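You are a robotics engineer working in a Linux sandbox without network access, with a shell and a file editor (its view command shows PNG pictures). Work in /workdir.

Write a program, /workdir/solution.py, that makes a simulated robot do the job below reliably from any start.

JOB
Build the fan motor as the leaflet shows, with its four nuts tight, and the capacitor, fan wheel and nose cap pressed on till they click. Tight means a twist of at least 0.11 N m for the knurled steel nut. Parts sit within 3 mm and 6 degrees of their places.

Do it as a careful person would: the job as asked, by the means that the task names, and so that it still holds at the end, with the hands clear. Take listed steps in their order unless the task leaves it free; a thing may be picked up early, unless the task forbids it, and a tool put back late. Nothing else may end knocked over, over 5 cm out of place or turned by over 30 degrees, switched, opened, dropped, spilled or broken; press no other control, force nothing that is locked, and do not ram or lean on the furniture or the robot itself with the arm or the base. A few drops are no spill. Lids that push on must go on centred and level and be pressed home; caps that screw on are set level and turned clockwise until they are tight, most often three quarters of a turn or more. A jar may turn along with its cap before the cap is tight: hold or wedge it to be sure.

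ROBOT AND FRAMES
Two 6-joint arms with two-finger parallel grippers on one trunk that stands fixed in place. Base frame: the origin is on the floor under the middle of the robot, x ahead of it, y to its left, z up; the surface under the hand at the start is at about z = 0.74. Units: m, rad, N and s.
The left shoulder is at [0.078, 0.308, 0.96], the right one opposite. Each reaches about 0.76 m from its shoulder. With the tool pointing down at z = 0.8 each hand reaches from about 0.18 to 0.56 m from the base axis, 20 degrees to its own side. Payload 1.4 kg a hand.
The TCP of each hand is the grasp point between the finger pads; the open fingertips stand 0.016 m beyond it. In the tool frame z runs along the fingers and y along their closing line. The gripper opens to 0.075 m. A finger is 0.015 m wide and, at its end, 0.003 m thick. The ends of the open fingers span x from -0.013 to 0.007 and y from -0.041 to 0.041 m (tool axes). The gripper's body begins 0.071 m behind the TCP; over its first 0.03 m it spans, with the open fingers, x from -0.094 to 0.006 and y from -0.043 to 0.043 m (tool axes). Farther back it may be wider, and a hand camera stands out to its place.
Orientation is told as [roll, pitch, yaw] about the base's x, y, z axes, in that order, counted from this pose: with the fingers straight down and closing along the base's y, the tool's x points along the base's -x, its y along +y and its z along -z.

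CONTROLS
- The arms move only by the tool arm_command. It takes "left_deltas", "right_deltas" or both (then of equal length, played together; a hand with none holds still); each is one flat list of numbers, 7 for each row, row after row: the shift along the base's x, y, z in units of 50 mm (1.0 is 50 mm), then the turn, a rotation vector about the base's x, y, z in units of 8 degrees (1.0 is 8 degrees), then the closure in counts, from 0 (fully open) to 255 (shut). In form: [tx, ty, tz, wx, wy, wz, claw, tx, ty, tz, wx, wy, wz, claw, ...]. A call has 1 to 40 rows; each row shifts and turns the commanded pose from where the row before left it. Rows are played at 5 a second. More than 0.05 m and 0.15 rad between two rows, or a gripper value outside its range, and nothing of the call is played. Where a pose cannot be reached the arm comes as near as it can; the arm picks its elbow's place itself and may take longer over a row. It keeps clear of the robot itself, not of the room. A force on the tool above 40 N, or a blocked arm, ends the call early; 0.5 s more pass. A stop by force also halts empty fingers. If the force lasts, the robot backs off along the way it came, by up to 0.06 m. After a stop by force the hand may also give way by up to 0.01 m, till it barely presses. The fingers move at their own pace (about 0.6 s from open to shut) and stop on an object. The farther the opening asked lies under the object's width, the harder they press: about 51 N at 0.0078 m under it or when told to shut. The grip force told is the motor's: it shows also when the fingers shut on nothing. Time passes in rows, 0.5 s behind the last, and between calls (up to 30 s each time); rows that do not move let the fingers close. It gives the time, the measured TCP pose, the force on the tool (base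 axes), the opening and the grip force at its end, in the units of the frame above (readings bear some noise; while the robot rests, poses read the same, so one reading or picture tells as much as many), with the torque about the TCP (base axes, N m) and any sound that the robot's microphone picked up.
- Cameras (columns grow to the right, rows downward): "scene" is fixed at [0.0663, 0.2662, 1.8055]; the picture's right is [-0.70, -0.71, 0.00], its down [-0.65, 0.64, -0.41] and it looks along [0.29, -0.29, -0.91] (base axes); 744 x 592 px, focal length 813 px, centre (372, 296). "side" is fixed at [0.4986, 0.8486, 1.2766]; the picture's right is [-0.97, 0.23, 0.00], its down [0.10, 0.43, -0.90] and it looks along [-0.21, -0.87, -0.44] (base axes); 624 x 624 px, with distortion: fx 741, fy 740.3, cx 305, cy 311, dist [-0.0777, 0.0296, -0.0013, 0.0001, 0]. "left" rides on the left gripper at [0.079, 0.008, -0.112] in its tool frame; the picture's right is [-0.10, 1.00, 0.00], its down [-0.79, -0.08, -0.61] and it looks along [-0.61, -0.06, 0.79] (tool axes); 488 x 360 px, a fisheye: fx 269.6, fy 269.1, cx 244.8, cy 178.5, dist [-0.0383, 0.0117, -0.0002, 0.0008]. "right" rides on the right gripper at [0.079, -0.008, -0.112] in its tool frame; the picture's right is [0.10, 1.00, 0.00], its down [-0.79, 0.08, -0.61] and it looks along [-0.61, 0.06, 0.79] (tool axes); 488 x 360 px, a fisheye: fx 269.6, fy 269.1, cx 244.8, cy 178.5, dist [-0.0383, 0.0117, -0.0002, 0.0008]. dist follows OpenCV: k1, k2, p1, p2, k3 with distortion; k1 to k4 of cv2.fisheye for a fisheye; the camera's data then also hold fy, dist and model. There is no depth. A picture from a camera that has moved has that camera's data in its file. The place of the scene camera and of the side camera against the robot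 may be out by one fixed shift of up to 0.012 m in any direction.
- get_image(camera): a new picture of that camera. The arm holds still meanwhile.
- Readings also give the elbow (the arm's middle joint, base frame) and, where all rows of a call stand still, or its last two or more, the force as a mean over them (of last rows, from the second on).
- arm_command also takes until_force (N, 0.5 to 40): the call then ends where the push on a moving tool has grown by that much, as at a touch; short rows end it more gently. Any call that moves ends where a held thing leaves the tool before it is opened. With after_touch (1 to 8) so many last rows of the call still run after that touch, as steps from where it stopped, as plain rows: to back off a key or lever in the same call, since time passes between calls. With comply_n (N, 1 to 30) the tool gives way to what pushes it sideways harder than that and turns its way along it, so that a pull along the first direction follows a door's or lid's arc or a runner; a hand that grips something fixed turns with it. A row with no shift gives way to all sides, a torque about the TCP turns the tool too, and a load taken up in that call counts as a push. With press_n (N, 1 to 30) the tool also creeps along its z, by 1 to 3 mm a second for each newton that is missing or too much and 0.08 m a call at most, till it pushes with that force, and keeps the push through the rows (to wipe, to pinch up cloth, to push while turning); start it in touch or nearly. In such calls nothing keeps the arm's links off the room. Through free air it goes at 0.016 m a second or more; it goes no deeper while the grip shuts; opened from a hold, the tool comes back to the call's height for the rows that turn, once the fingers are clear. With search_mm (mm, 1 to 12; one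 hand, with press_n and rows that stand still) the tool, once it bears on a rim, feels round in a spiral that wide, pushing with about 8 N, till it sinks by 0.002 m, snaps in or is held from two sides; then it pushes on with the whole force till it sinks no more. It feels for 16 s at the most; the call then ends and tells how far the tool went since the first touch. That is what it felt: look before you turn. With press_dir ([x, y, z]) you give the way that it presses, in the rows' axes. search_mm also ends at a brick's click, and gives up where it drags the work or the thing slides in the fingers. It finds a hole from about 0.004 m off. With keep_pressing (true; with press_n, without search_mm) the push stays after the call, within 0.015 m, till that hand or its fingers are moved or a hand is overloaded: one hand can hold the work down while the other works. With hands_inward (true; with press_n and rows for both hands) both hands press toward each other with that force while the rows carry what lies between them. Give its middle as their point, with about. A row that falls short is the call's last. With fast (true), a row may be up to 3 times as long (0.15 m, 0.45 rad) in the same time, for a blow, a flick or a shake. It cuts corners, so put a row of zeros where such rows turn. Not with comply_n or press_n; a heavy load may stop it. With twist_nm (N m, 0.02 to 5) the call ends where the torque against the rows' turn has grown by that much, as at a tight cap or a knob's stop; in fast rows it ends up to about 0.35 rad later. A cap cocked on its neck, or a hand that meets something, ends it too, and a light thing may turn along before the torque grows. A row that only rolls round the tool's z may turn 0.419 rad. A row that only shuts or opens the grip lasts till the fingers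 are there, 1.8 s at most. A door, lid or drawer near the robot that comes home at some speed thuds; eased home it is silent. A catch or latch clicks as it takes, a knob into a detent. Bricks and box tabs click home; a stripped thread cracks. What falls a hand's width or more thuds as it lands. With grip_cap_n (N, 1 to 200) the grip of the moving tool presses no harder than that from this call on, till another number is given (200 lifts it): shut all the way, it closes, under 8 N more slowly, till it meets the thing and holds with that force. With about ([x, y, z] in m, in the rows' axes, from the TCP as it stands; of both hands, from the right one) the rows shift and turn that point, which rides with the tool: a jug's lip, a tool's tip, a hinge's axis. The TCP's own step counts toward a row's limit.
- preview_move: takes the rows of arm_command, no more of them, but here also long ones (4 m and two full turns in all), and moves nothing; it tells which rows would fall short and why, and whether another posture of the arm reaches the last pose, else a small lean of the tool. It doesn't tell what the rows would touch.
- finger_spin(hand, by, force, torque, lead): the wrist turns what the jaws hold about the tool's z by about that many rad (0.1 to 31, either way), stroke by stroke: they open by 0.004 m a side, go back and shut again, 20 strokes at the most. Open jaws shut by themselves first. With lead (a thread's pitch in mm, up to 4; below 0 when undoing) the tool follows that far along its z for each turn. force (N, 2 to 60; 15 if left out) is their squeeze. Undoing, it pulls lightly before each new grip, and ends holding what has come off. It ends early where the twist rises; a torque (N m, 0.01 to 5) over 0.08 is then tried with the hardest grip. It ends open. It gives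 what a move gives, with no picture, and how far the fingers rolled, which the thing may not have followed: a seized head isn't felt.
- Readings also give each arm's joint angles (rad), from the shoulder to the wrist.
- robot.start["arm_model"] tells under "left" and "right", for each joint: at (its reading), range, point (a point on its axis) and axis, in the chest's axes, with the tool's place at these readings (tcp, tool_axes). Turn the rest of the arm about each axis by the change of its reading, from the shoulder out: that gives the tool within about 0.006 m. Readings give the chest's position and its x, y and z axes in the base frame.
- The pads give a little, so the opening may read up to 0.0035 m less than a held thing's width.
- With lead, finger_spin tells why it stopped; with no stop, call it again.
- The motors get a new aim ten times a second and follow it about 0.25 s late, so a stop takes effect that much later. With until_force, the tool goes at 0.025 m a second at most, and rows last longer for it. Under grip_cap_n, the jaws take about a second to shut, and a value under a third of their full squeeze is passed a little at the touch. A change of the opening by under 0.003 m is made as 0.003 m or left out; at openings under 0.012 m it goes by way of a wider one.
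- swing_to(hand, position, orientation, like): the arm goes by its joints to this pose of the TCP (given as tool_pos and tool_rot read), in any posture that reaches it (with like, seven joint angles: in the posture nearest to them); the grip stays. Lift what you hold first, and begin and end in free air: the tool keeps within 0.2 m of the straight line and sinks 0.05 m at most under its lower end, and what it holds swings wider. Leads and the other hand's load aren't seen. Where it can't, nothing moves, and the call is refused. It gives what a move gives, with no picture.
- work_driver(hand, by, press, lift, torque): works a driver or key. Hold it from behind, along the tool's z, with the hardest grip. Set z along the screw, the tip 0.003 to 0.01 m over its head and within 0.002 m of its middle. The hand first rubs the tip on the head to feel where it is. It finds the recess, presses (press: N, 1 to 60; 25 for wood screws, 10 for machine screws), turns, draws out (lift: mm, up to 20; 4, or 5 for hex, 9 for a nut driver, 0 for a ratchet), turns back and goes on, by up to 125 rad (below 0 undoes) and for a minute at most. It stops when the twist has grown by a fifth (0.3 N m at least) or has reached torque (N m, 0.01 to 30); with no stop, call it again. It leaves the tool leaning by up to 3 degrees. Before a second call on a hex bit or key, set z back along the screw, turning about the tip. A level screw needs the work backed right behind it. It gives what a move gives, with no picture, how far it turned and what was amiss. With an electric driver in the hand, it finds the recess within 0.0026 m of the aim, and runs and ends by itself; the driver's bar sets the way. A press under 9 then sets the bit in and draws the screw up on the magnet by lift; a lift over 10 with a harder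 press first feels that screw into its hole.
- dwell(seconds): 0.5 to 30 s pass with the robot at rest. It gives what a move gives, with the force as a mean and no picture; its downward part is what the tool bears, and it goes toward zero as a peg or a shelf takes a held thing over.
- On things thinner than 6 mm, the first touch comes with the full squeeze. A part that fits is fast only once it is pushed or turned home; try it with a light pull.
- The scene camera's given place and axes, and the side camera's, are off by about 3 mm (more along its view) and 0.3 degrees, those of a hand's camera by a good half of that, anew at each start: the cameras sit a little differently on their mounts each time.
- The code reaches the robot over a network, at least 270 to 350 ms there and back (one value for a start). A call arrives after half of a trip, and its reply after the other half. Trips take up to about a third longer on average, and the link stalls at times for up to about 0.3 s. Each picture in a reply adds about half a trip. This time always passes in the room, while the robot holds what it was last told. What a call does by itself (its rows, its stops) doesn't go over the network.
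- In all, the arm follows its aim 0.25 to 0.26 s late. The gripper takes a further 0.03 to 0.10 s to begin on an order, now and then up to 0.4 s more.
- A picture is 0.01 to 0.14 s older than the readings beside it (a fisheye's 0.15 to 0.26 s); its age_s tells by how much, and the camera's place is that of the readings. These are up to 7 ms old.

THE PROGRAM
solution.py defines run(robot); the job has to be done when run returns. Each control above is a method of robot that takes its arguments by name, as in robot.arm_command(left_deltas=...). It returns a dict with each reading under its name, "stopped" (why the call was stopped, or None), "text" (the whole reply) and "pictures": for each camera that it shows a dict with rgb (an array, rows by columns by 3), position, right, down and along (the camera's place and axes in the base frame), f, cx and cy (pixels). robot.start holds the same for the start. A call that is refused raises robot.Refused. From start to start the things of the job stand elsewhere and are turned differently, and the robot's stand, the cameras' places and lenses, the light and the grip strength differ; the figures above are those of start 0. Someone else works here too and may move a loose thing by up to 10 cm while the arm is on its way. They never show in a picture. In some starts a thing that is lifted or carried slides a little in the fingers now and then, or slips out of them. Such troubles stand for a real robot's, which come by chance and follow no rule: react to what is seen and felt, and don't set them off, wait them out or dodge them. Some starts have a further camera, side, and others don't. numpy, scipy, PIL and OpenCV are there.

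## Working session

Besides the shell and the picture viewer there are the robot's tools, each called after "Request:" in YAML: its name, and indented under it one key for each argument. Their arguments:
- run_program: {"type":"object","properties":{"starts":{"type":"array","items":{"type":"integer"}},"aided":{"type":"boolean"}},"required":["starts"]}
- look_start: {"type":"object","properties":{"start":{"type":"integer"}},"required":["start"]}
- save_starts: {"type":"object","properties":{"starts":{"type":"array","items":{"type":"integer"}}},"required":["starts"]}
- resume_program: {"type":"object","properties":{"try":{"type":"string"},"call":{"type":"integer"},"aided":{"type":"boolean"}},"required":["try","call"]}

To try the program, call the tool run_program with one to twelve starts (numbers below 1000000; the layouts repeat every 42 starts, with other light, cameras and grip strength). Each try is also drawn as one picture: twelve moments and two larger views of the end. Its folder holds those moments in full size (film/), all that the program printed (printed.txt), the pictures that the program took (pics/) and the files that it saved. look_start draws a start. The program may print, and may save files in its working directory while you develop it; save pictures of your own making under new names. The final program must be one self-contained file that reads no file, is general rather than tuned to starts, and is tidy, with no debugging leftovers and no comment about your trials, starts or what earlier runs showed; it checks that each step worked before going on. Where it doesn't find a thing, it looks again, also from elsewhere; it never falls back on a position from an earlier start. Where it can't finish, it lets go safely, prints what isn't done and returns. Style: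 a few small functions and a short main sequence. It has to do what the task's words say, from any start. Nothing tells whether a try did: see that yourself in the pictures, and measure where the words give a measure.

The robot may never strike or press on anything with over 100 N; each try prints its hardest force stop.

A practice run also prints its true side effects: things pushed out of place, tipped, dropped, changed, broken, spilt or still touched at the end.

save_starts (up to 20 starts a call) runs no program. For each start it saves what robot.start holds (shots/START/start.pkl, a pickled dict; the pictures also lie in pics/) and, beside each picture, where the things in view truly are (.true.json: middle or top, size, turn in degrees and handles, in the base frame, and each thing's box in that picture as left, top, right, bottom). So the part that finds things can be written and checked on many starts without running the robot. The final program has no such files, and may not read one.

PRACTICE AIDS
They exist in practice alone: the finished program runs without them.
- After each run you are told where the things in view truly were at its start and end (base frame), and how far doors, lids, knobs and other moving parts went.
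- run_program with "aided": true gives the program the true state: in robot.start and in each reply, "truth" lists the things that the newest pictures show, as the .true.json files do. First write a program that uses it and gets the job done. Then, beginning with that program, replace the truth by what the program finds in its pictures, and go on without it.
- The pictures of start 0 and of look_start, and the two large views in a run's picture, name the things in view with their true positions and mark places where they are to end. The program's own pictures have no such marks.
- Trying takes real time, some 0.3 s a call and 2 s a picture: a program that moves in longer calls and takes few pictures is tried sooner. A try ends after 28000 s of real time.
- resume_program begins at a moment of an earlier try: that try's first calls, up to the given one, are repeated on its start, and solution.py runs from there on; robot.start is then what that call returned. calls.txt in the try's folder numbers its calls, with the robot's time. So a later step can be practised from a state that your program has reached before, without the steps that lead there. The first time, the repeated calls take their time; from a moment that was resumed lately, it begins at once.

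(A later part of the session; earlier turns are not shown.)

```bash
cd /workdir && cat src/i_work.py
```

```text
# ---------------------------------------------------------------- taking and setting down

def refit(cell, view, part, doubt):
    """Corrects the pose of a part by a view; gives the fit."""
    fit = Fit([view], [part.body], doubt, part.middle, cell.bodies(but=part))
    log('  refit',part.kind.name,'q %.2f n %d'%(fit.quality,fit.count),six(fit.step))
    if fit.quality > 0.33:
        part.pose = fit.motion @ part.pose
    log_shot(cell,view,part,'%.2f'%fit.quality)
    return fit


def slack(arm, shift, slide):
    """The doubt about a part that may have shifted between the pads and slid down by so many mm."""
    axes, swing = np.kron(np.eye(2), arm.tool[:3, :3]), 3 * max(shift, slide)
    own = np.diag(np.square([shift * MM, 0.2 * MM, shift * MM, 0.3 * DEG, swing * DEG, 0.3 * DEG]))
    return axes @ own @ axes.T + spread(0, slide, 0, 0.6 * swing)


def centred(kind, hold, move):
    """The pose in the hand into which the shutting fingers force a part."""
    _, height, axis = next(grip for grip in kind.grips if grip[0] == move.width)
    across = unit(hold[1, :3] * (1, 1, 0)) if axis is None else move.hold[1, :3]
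    place = carry(hold, Z * height)
    return twist(np.r_[-Y * place[1], np.cross(hold[:3, :3] @ across, Y)], place) @ hold


def holds(arm):
    """Whether the part is still between the fingers."""
    return arm.part and arm.opening > min(width for width, _, _ in arm.part.kind.grips) - 4.5 * MM


def come_to(arm, goal, within):
    if not arm.settle(goal, within):
        raise Trouble("the arm does not get there")


def confirm(cell, view, part, doubt):
    """Makes sure that a part is where and how it was seen, as far as the view shows it."""
    kind, known, fit = part.kind, cell.bodies(but=part), refit(cell, view, part, doubt)
    if fit.count < 18:
        return
    if part in cell.loose():
        own, other = Part(kind, part.pose, fit), identify([view], kind, part.middle, known) if fit.quality < SURE else None
        log('  other',pose_txt(other) if other and other.fit else '','%.2f'%other.quality if other else '','own %.2f'%own.quality)
        if changed := other and other.quality > max(own.quality + 0.08, LIKELY + 0.05):
            part.pose = other.pose
        askew = abs(unit(view.eye - part.middle) @ part.pose[:3, 2]) < 0.7 + 0.18 * abs(part.pose[2, 2])
        if kind in TWO_ENDED and askew and turn_round([view], part, doubt, known, 0.02) or changed:
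            part.home = None
            raise Trouble("the %s lies in another way" % kind.name)
    if fit.quality < 0.3:
        cell.duds.append(part.middle)
        raise Trouble("the %s is not where it was" % kind.name)


def take(cell, part, move):
    """Shuts a hand on a part that rests or that the other hand holds out."""
    arm, kind, giver = move.arm, part.kind, cell.other(move.arm)
    top = carry(part.pose, kind.corners)[:, 2].max()
    doubt = spread(3, 3, 2, 3) if giver.part else spread(2, 0.2, 1.5 if kind in (CAPACITOR, FAN) else 0.2, 4)
    grasp = part.pose @ inv(move.hold)
    cell.open_clear(arm, move.width + TO_TAKE)
    cell.travel(arm, arm.above(grasp, max(0.03, top + 0.03 - grasp[2, 3])))
    confirm(cell, cell.look(arm), part, doubt)
    come_to(arm, raised(part.pose @ inv(move.hold), 0.012), 1.2 * MM)
    refit(cell, cell.look(arm), part, 0.3 * doubt)
    come_to(arm, part.pose @ inv(move.hold), 1.2 * MM)
    hold = centred(kind, inv(arm.tool) @ part.pose, move)
    with suppress(Trouble):  # the robot may take a part that squashes for one that has left
        arm.go(opening=move.width - 0.5 * MM if kind is FELT else 0)
    log('  gap %.1f force %.1f'%(arm.opening*1000,arm.feel('grip_force')))
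    if not -4.5 * MM < arm.opening - move.width < 3 * MM or arm.feel("grip_force") < 1.5:
        cell.duds.append(part.middle)
        raise Trouble("the fingers missed the %s" % kind.name)
    arm.part, arm.hold, arm.clicked = part, hold, False
    if giver.part:
        giver.part = None
        with suppress(Trouble):  # the robot may stop it short of its other hand
            giver.go(giver.tool @ BACK_OFF, opening=giver.opening + TO_TAKE)
    view, part.pose = cell.look(arm), arm.tool @ hold
    refit(cell, view, part, slack(arm, 0.6, 0.3))
    arm.hold = inv(arm.tool) @ part.pose
    log('  hold off plan',six(gap_between(arm.hold,move.hold)))


def pick(cell, part, move):
    """Takes a part up."""
    arm = move.arm
    take(cell, part, move)
    part.home, low = part.pose, arm.tool
    arm.go(raised(low, 0.014))
    if arm.tool[2, 3] < low[2, 3] + 0.003:
        raise Trouble("the %s does not come up" % part.kind.name)
    arm.go(arm.above(low, 0.035))
    watch(cell, arm)


def hand_over(cell, planner, move):
    """Holds the part out and takes it with the other hand. Gives that hand's move."""
    giver, part = move.arm, move.arm.part
    cell.travel(giver, holding(giver, move.goal))
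    watch(cell, giver)
    beside = moved(inv(giver.hold), hand(giver.opening) + [(CAMERA, np.eye(4))])
    move = planner.to_seat(part.pose, arms=[cell.other(giver)], beside=beside)
    log_move(part,move)
    if move.arm is None:
        raise Trouble("the other hand cannot take the %s" % part.kind.name)
    take(cell, part, move)
    part.home = frame(planner.free_spots()[0]) @ frame(turn=rotvec(part.pose))
    return move


def watch(cell, arm):
    """Looks where the hand and the motor are, and whether the part has slid in the fingers."""
    part, view = arm.part, cell.look(arm)
    if not holds(arm):
        raise Trouble("the %s slipped from the fingers" % part.kind.name)
    if size(arm.tool[:2, 3]) < 0.1:
        cell.find_motor(view)
    part.pose, known, loose = arm.tool @ arm.hold, cell.bodies(but=part), slack(arm, 0.4, 2)
    firm, slid = (Fit([view], [part.body], doubt, part.middle, known, 100) for doubt in (slack(arm, 0.15, 0.15), loose))
    log('  watch firm %.2f n %d'%(firm.quality,firm.count),six(firm.step),'slid %.2f'%slid.quality,six(slid.step))
    fit = slid if slid.quality > max(0.4, 1.3 * firm.quality + 0.05) else firm
    pose = fit.motion @ part.pose
    if fit.quality < 0.42 and fit.count > 15:
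        swings = [twist(np.r_[0, 0, 0, angle * arm.tool[:3, 1]], carry(arm.tool, PINCH)) for angle in (0, -0.3, 0.3, -0.6, 0.6)]
        drops = np.arange(0, 0.005 + 0.3 * part.kind.height, 0.004)
        far = match([view], part.kind, [(swing @ raised(part.pose, -drop), loose) for swing in swings for drop in drops], known)
        log('  far %.2f'%far.quality,six(gap_between(far.pose,part.pose)) if far.quality else '')
        if far.quality > max(0.42, 1.35 * fit.quality):
            fit, pose = far.fit, far.pose
    if fit.quality > 0.33:
        part.pose, arm.hold = pose, inv(arm.tool) @ pose
    log_shot(cell,view,part,'%.2f %.2f'%(firm.quality,slid.quality))


def holding(arm, pose, height=0.0):
    """The tool pose that holds the part so high above a pose."""
    return raised(pose @ inv(arm.hold), height)


def height_over(arm, pose):
    return (arm.tool @ arm.hold - pose)[2, 3]


def let_go(arm):
    """Opens the fingers a little and draws the hand up."""
    if arm.part:
        arm.part.pose = arm.tool @ arm.hold
    arm.rest()
    arm.go(opening=arm.opening + TO_FREE + MM)
    arm.part = None
    arm.go(arm.above(arm.tool, 0.03))


def set_down(cell, arm, pose):
    """Sets the held part down in a free place."""
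    cell.travel(arm, arm.above(holding(arm, pose), 0.03))
    watch(cell, arm)
    arm.settle(holding(arm, pose, 0.008), 2 * MM)
    arm.go(holding(arm, pose, -MM), speed=0.02)
    let_go(arm)


# ---------------------------------------------------------------- putting parts in

PITCH = 0.75 * MM
NUDGES = np.array([(0, 0), (-1, 0), (1, 0), (0, 0), (0, 0.8), (0, -0.8), (-2, 0), (2, 0)]) * MM


def rub(arm, centre, *radii):
    """Circles round a tool pose, so that the part finds its hole."""
    circle = np.arange(9) * np.pi / 4
    arm.go(centre, *[frame((r * np.cos(a), r * np.sin(a), 0)) @ centre for r in radii for a in circle], centre)


def sink(arm, pose, height):
    """Lowers the held part to a height above a pose; tells whether it got there."""
    goal = holding(arm, pose, height)
    arm.go(goal, speed=0.015)
    log('  sink to %.1f'%(height*1000),six(gap_between(arm.tool@arm.hold,pose)),arm.feel('force'))
    for radii in (0.002, 0.003), (0.004, 0.005):
        if height_over(arm, pose) > height + 0.003:
            rub(arm, holding(arm, pose, height_over(arm, pose) - 0.002), *radii)
            arm.go(goal, speed=0.015)
            log('  rubbed     ',six(gap_between(arm.tool@arm.hold,pose)),arm.feel('force'))
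    lack = height_over(arm, pose) - height
    arm.learn(raised(goal, lack), 0.3)
    return lack < 0.003


def hover(cell, arm, seat, height, nudge):
    """Holds the part at a height over its seat, nudged along and across the line of sight. Gives the pose aimed at."""
    for _ in range(2):
        watch(cell, arm)
        across = unit(arm.tool[:3, 1] * (1, 1, 0))
        pose = frame(nudge @ [np.cross(across, Z), across]) @ cell.motor @ seat
        arm.settle(holding(arm, pose, height), 0.8 * MM, 2)
    log('  hover',nudge*1000,six(gap_between(arm.tool@arm.hold,pose)))
    return pose


def press(arm, pose):
    """Pushes the held part down towards a pose, harder and harder, and eases off; tells whether it clicks."""
    goal, most = holding(arm, pose), 31 if arm.part.kind is FAN else 22
    for force in range(3, most + 12, 3):
        if arm.clicked or arm.feel("force")[2] > most or height_over(arm, pose) < -0.004 - force * 0.3 * MM:
            break
        arm.push(goal, force)
        log('  press %.0f'%force,six(gap_between(arm.tool@arm.hold,pose)),arm.feel('force'),arm.clicked)
    arm.push(goal, 0)
    log('  eased',six(gap_between(arm.tool@arm.hold,pose)),arm.feel('force'),arm.clicked)
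    return arm.clicked


def lower(cell, arm, seat):
    """Lowers the held part into its seat in short steps. Where it catches, lifts it a little and tries again."""
    kind = arm.part.kind
    level = kind.depth
    for nudge in NUDGES:
        pose, sunk = hover(cell, arm, seat, level + 0.003, nudge), True
        height = min(level, height_over(arm, pose))
        while sunk and height > kind.drop:
            height = max(min(height + 0.001, height_over(arm, pose)) - 0.006, kind.drop)
            sunk = sink(arm, pose, height)
        if kind.clicks and height_over(arm, pose) < 0.008 and press(arm, pose):
            return
        if sunk and not kind.clicks:
            watch(cell, arm)
            if height_over(arm, pose) < kind.drop + 0.004 and size((arm.part.pose - pose)[:2, 3]) < 0.004:
                return
        astray = size((arm.tool @ arm.hold - pose)[:2, 3]) > 0.004
        level = kind.depth if astray else max(height_over(arm, pose) + 0.5 * MM, 0.006 * kind.clicks)
        arm.go(raised(arm.tool, level + 0.01 - height_over(arm, pose)))
    raise Trouble("the %s does not go in" % kind.name)


def clings(arm):
    """Whether the held nut withstands a light tug upward and away from the motor's middle."""
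    before = arm.tool
    arm.go(frame(0.008 * unit((before @ arm.hold)[:3, 3] * (1, 1, 0)) + 0.006 * Z) @ before, speed=0.025)
    log('  tug %.1f'%(size((arm.tool - before)[:2, 3])*1000),six(gap_between(arm.tool,before)),arm.feel('force'))
    if fast := size((arm.tool - before)[:2, 3]) < 0.0055:
        arm.go(before, speed=0.025)
    return fast


def start_nut(cell, arm, seat):
    """Sets the held nut on its stud and turns it into the thread."""
    for nudge in 1.5 * NUDGES - (1.2 * MM, 0):  # the leaning fingers creep forward as they press
        pose = hover(cell, arm, seat, NUT.depth + 0.002, nudge)
        down = [holding(arm, pose @ frame(turn=-Z * turn), 0.0025) for turn in (0, 0.4, 0.8)]
        arm.go(down[0], speed=0.015)
        log('  nut down  ',six(gap_between(arm.tool@arm.hold,pose)),arm.feel('force'))
        rub(arm, down[0], 0.002, 0.003)
        log('  nut rubbed',six(gap_between(arm.tool@arm.hold,pose)),arm.feel('force'))
        arm.go(*down[1:])
        log('  nut turned',six(gap_between(arm.tool@arm.hold,pose)),arm.feel('force'))
        if clings(arm):
            return
        arm.go(raised(arm.tool, 0.01), raised(down[0], 0.014))
    raise Trouble("a nut does not go on its stud")


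def check_seat(cell, arm, part):
    """Makes sure that a part is in its seat, or a nut on its stud; gives how far above the seat it is."""
    view, kind = cell.look(arm), part.kind
    cell.find_motor(view)
    part.pose = cell.motor @ part.seat
    lifts = np.arange(0.0025 * (kind is NUT), kind.depth, 0.006)
    fits = [Fit([view], [(kind.solids, raised(part.pose, lift))], spread(0.3, 2, 1, 1), part.middle + Z * lift, cell.bodies(but=part), 100)
            for lift in lifts]
    k = np.argmax([max(1.3 * fits[0].quality, 0.45)] + [fit.quality for fit in fits[1:]])
    lift = lifts[k] + fits[k].step[2]
    log('  seated q %.2f n %d lift %.1f'%(fits[0].quality,fits[0].count,lift*1000),six(fits[0].step),[round(f.quality,2) for f in fits[1:]])
    log_shot(cell,view,part,'seat %.2f'%fits[k].quality,fits[k].motion@raised(part.pose,lifts[k]))
    if fits[k].quality < 0.1 and fits[k].count > 20:
        part.seat = None
        raise Trouble("the %s is not in its seat" % kind.name)
    if lift > 0.003 and kind is not NUT and not kind.clicks and fits[k].quality > 0.45:
        part.pose, part.seat, part.home = raised(part.pose, lift), None, None
        raise Trouble("the %s is stuck above its seat" % kind.name)
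    return lift


def set_into_jig(cell, arm):
    """Lowers the motor, which hangs on the held part, into its jig."""
    pose = inv(cell.motor) @ arm.part.pose
    arm.settle(holding(arm, pose, 0.013), MM)
    for height in 0.002, -0.002:
        sink(arm, pose, height)
    cell.motor = np.eye(4)


def insert(cell, arm, goal):
    """Puts the held part into the motor."""
    part, kind = arm.part, arm.part.kind
    seat = raised(inv(cell.motor) @ goal, -kind.drop)
    cell.travel(arm, holding(arm, cell.motor @ seat, max(kind.depth + 0.012, 0.075 - seat[2, 3])))
    if height_over(arm, seat) > kind.depth + 0.02:
        watch(cell, arm)
        arm.go(holding(arm, cell.motor @ seat, kind.depth + 0.012), speed=0.04)
    try:
        (start_nut if kind is NUT else lower)(cell, arm, seat)
    except Trouble:
        part.pose = arm.tool @ arm.hold
        if cell.motor_in_jig() or not holds(arm) or height_over(arm, cell.motor @ seat) > min(kind.depth, 0.01):
            raise
        set_into_jig(cell, arm)
    part.seat = seat
    let_go(arm)
    check_seat(cell, arm, part)


def tighten(cell, nut):
    """Turns a nut down in strokes till it has twice taken well over the torque that counts as tight."""
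    arm, arc = widest_arc(cell, nut)
    width, firm = NUT.grips[0][0], 0
    log('  arc',len(arc),tool_txt(arm,arc[0]),tool_txt(arm,arc[-1]))
    cell.open_clear(arm, width + TO_FREE + MM)
    cell.travel(arm, raised(arc[0], 0.03))
    cell.look(arm)
    come_to(arm, raised(arc[0], 0.018), MM)
    for stroke in range(int(9 * ROUND / (len(arc) - 1))):
        if stroke % 3 == 0:
            lift = check_seat(cell, arm, nut)
            come_to(arm, raised(arc[0], lift), 1.5 * MM)
        if stroke == 0:
            arm.go(opening=0)
            if arm.opening < width - 4.5 * MM:
                nut.seat = None
                raise Trouble("a nut came off its stud")
        lift -= PITCH * (len(arc) - 1) / ROUND
        for k, piece in enumerate(np.array_split(raised(arc[1:], max(lift, 0) - 0.7 * MM), len(arc) // 2 if lift < MM else 1)):
            arm.go(*piece, opening=None if k else 0)
            if size((arm.tool - piece[-1])[:3, 3]) > 0.009:
                raise Trouble("the hand is pushed aside as it turns a nut")
            nut.twists.append(arm.feel("moment")[2])
            firm += lift < 1.8 * MM and nut.twists[-1] > min(np.median(nut.twists), 0.08) + 0.17
            log('  stroke',stroke,'lift %.2f'%(lift*1000),'Mz',nut.twists[-1],k,six(gap_between(arm.tool,piece[-1]))[:3],arm.feel('force'),'gap %.1f'%(arm.opening*1000),arm.reply.get('heard',''))
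            if firm == 2:
                return let_go(arm)
        if arm.opening < width - 4.5 * MM:
            raise Trouble("the fingers slipped off a nut")
        arm.go(*raised(arc[-2::-1], max(lift, 0)), opening=width + TO_FREE + MM)
    raise Trouble("a nut does not get tight")


# ---------------------------------------------------------------- the job

def clear_hands(cell):
    """After a mishap: puts what a hand holds back where it came from, and frees the hands."""
    for arm in cell.arms:
        arm.rest()
        if holds(arm) and arm.part.seat is None:
            arm.go(raised(arm.tool, 0.02 + arm.part.kind.depth * (size(arm.tool[:2, 3]) < 0.07)), speed=0.03)
            set_down(cell, arm, arm.part.home)
        elif arm.part or arm.feel("grip_force") > 1.5:
            let_go(arm)


def reseat(cell):
    """Lifts the motor by its bearing plate, once a nut holds that, and sets it back into its jig."""
    seated = {part.kind: part for part in cell.parts if part.seat is not None}
    if NUT not in seated or FAN in seated:
        return
    plate = seated[PLATE]
    plate.pose = cell.motor @ plate.seat
    move = Planner(cell, plate, plate.seat).to_seat(plate.pose)
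    log_move(plate,move)
    if arm := move.arm:
        take(cell, plate, move)
        arm.go(raised(arm.tool, 0.02))
        set_into_jig(cell, arm)
        let_go(arm)
        cell.find_motor(cell.look(arm))


def advance(cell, kind, seat):
    """Moves a part of this kind into its seat, or to a place from which that is easier."""
    part = cell.find(kind)
    planner, part.home = Planner(cell, part, seat), part.pose
    move = planner.next_move()
    log_move(part,move)
    if move.arm is None:
        cell.duds.append(part.middle)
        raise Trouble("no hand can take the %s to its place" % kind.name)
    cell.failed.append((move.arm, part.pose @ inv(move.hold)))
    pick(cell, part, move)
    cell.failed[-1] = move.arm, move.goal @ inv(move.hold)
    if move.way == "hand":
        move = hand_over(cell, planner, move)
    (insert if move.way == "seat" else set_down)(cell, move.arm, move.goal)
    cell.failed.pop()


def install(cell, kind, seat):
    """Gets a part into its seat, by as many moves and tries as that takes."""
    troubled, cell.failed = False, []
    for _ in range(14):
        try:
            if troubled:
                clear_hands(cell)
            troubled = False
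            if not cell.motor_in_jig():
                reseat(cell)
            for part in cell.parts:
                if part.kind is kind and part.seat is not None and size((part.seat - seat)[:3, 3]) < MM:
                    return tighten(cell, part) if kind is NUT else None
            advance(cell, kind, seat)
        except Trouble as trouble:
            print("trying again:", trouble)
            log_trouble(cell,trouble)
            troubled = True
    raise Trouble("the %s could not be put in" % kind.name)


def run(robot):
    cell = Cell(robot)
    steps = [(kind, seat) for kind in STEPS for seat in kind.seats]
    try:
        cell.find_bench()
        while steps:
            install(cell, *steps[0])
            steps.pop(0)
    except Trouble as trouble:
        print("stopped:", trouble, "- not done:", ", ".join(kind.name for kind, _ in steps))
        with suppress(Trouble):
            clear_hands(cell)
    for arm in cell.arms:
        with suppress(Trouble):
            cell.park(arm)
```

```bash
cd /workdir && cat devrun.py build.py xa.py
```

```text
import pickle, time, os, sys, traceback
np.set_printoptions(suppress=True,linewidth=200)
T0=time.time(); LIMIT=dict(troubles=2,each=1,real=3600)
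class Spy:
    def __init__(s,r,n=0): s._r=r; s.n=n; s.start=r.start; s.Refused=r.Refused; s.t=0
    def __getattr__(s,name):
        f=getattr(s._r,name)
        def g(**k):
            s.n+=1
            if time.time()-T0>LIMIT['real']: raise RuntimeError('out of real time')
            try: out=f(**k)
            except s.Refused as e: log('REFUSED',name,str(e)[:200]); s.n-=1; raise
            s.t=out.get('time',s.t)
            if out.get('heard'): log('  HEARD',out['heard'],'call',s.n)
            return out
        return g
KINDS={k.name:k for k in STEPS}
def save(cell,name):
    st=dict(n=cell.robot.n,motor=cell.motor,parts=[(p.kind.name,p.pose,p.seat,p.home,p.quality) for p in cell.parts],
        arms=[{k:(cell.parts.index(v) if k=='part' and v else {a:b for a,b in v.items() if a!='pictures'} if k=='reply' else v) for k,v in a.__dict__.items() if k!='robot'} for a in cell.arms])
    pickle.dump(st,open(f'ck_{name}.pkl','wb')); log('CHECKPOINT',name,'call',cell.robot.n,'t',cell.robot.t,'real',round(time.time()-T0),'cpu',round(time.process_time()))
def load(robot,path):
    st=pickle.load(open(path,'rb')); cell=Cell.__new__(Cell); cell.robot=Spy(robot,st['n']); cell.motor=st['motor']; cell.parts=[]; cell.duds=[]; cell.failed=[]; cell.turns=itertools.cycle((.9,-.9,0))
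    for n,pose,seat,*home in st['parts']: p=Part(KINDS[n],pose); p.quality=home[1] if len(home)>1 else .5; p.seat=seat; p.home=home[0] if home else None; cell.parts.append(p)
    cell.arms=[]
    for d in st['arms']:
        a=Arm.__new__(Arm); a.__dict__.update(d); a.robot=cell.robot; a.__dict__.setdefault('lead',np.zeros(6)); a.__dict__.setdefault('clicked',False)
        if a.part is not None: a.part=cell.parts[a.part]
        a.adopt(a.errors,a.doubt); cell.arms.append(a)
    return cell
def tool_txt(arm,T):
    y=T[:3,1]; h=np.arctan2(-y[0],y[1])
    return '%s head %d lean %d q %s'%(arm.side,h/DEG,np.arctan2(T[:2,2]@[np.cos(h),np.sin(h)],-T[2,2])/DEG,arm.angles_to(T).round(1).tolist())
SHOTS=[]; NAME=['x']
LOG=open('log.txt','w') if 'dev' not in globals() else None
def log(*a):
    if LOG: print(*a,file=LOG,flush=True)
def pose_txt(p): return '%s at %s tilt %d yaw %d'%(p.kind.name,(p.middle*1000).round().tolist(),np.arccos(np.clip(p.pose[2,2],-1,1))/DEG,np.arctan2(p.pose[1,0],p.pose[0,0])/DEG)
def log_move(part,m):
    direct=m.way=='seat'
    if m.arm: log('MOVE',m.way,'%.1f'%m.cost,pose_txt(part),tool_txt(m.arm,part.pose@inv(m.hold)),'->',tool_txt(m.arm,m.goal@inv(m.hold)),'' if direct else pose_txt(Part(part.kind,m.goal)))
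def keep_views(views,name): pickle.dump([({k:(cv2.imencode('.png',x)[1] if k=='rgb' else x) for k,x in v.lens.items()},v.pose,[p for _,p in v.riders]) for v in views],open(name,'wb'))
def log_survey(cell,views):
    for p in cell.loose(): log('  found',pose_txt(p),'q %.2f'%p.quality)
    keep_views(views,'views_%d.pkl'%cell.robot.n); save(cell,'survey%d'%cell.robot.n)
def log_found(cell,views,part):
    p=cell.parts[0]; new=p.kind is part.kind and p.seat is None and not hasattr(p,'old'); log('  again',pose_txt(p) if new else 'none','q %.2f'%p.quality)
    for q in cell.parts: q.old=1
    keep_views(views,'views_%d.pkl'%cell.robot.n)
    for v in views: log_shot(cell,v,p if new else part,'again')
def log_trouble(cell,t):
    log('TROUBLE',t,'call',cell.robot.n); save(cell,'trouble%d'%cell.robot.n); LIMIT['troubles']-=1
    if LIMIT['troubles']<0: raise RuntimeError('too many troubles')
def log_shot(cell,view,part,text,pose=None):
    if not LOG: return
    pose=part.pose if pose is None else pose
    with open('poses.pkl','ab') as f: pickle.dump((cell.robot.n,text,view.pose,[p for _,p in view.riders],part.kind.name,pose,cell.motor),f)
    r=max(40,min(80,int(part.kind.radius*1000*2.2)))
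    im=draw(view,[[(part.kind.solids,pose)]],100/r,(carry(pose,part.kind.middle),r,r),[]); im=cv2.resize(im,(200,200))
    cv2.putText(im,'%d %s'%(cell.robot.n,text),(3,13),0,.45,(0,255,255),1,cv2.LINE_AA); SHOTS.append(im)
def dump(name='shots.jpg',cols=7):
    if not SHOTS: return
    M=np.zeros(((len(SHOTS)+cols-1)//cols*200,cols*200,3),np.uint8)
    for k,i in enumerate(SHOTS): M[k//cols*200:k//cols*200+200,k%cols*200:k%cols*200+200]=i
    cv2.imwrite(name,M); SHOTS.clear()
def chatty():
    loc=Arm.locate
    def locate(self,*a,**k):
        fit,st=loc(self,*a,**k); log('   look q %.2f n %d'%(fit.quality,fit.count),six(fit.step)); return fit,st
    Arm.locate=locate
def go_on(cell,only=None,stop=None):
    """dev main loop: installs what is not yet seated"""
    for n,(kind,k) in enumerate([(kind,k) for kind in STEPS for k in range(len(kind.seats))]):
        if k<sum(p.kind is kind and p.seat is not None for p in cell.parts) or only and kind not in only: continue
        name='%02d%s'%(n,kind.name.split()[-1]); log('=====',name)
        LIMIT['troubles']=LIMIT['each']
        try: install(cell,kind,kind.seats[k])
        except Exception as e:
            log('FAILED',traceback.format_exc()); print('FAILED',name,repr(e)); save(cell,'fail')
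            if kind not in (CAPACITOR,FELT,SLEEVE,NUT,COLLAR) or 'real time' in repr(e): return
            try: clear_hands(cell)
            except Exception as e: log('FAILED',traceback.format_exc()); return
        finally: dump('s_%s.jpg'%name)
        save(cell,name)
        if stop and name.startswith(stop): break
    for arm in cell.arms: cell.park(arm)
    print('done')
def begin(robot):
    cell=Cell(Spy(robot)); cell.find_bench(); chatty(); return cell
import sys,glob
s=''.join(open(f).read() for f in sorted(glob.glob('/workdir/src/*.py')))
for f in sys.argv[1:]: s+='\n'+open(f).read()
open('/workdir/solution.py','w').write(s.rstrip()+'\n'); compile(s,'solution.py','exec')
def run(robot):
    LIMIT.update(real=6000,each=6)
    cell=begin(robot)
    go_on(cell)
```

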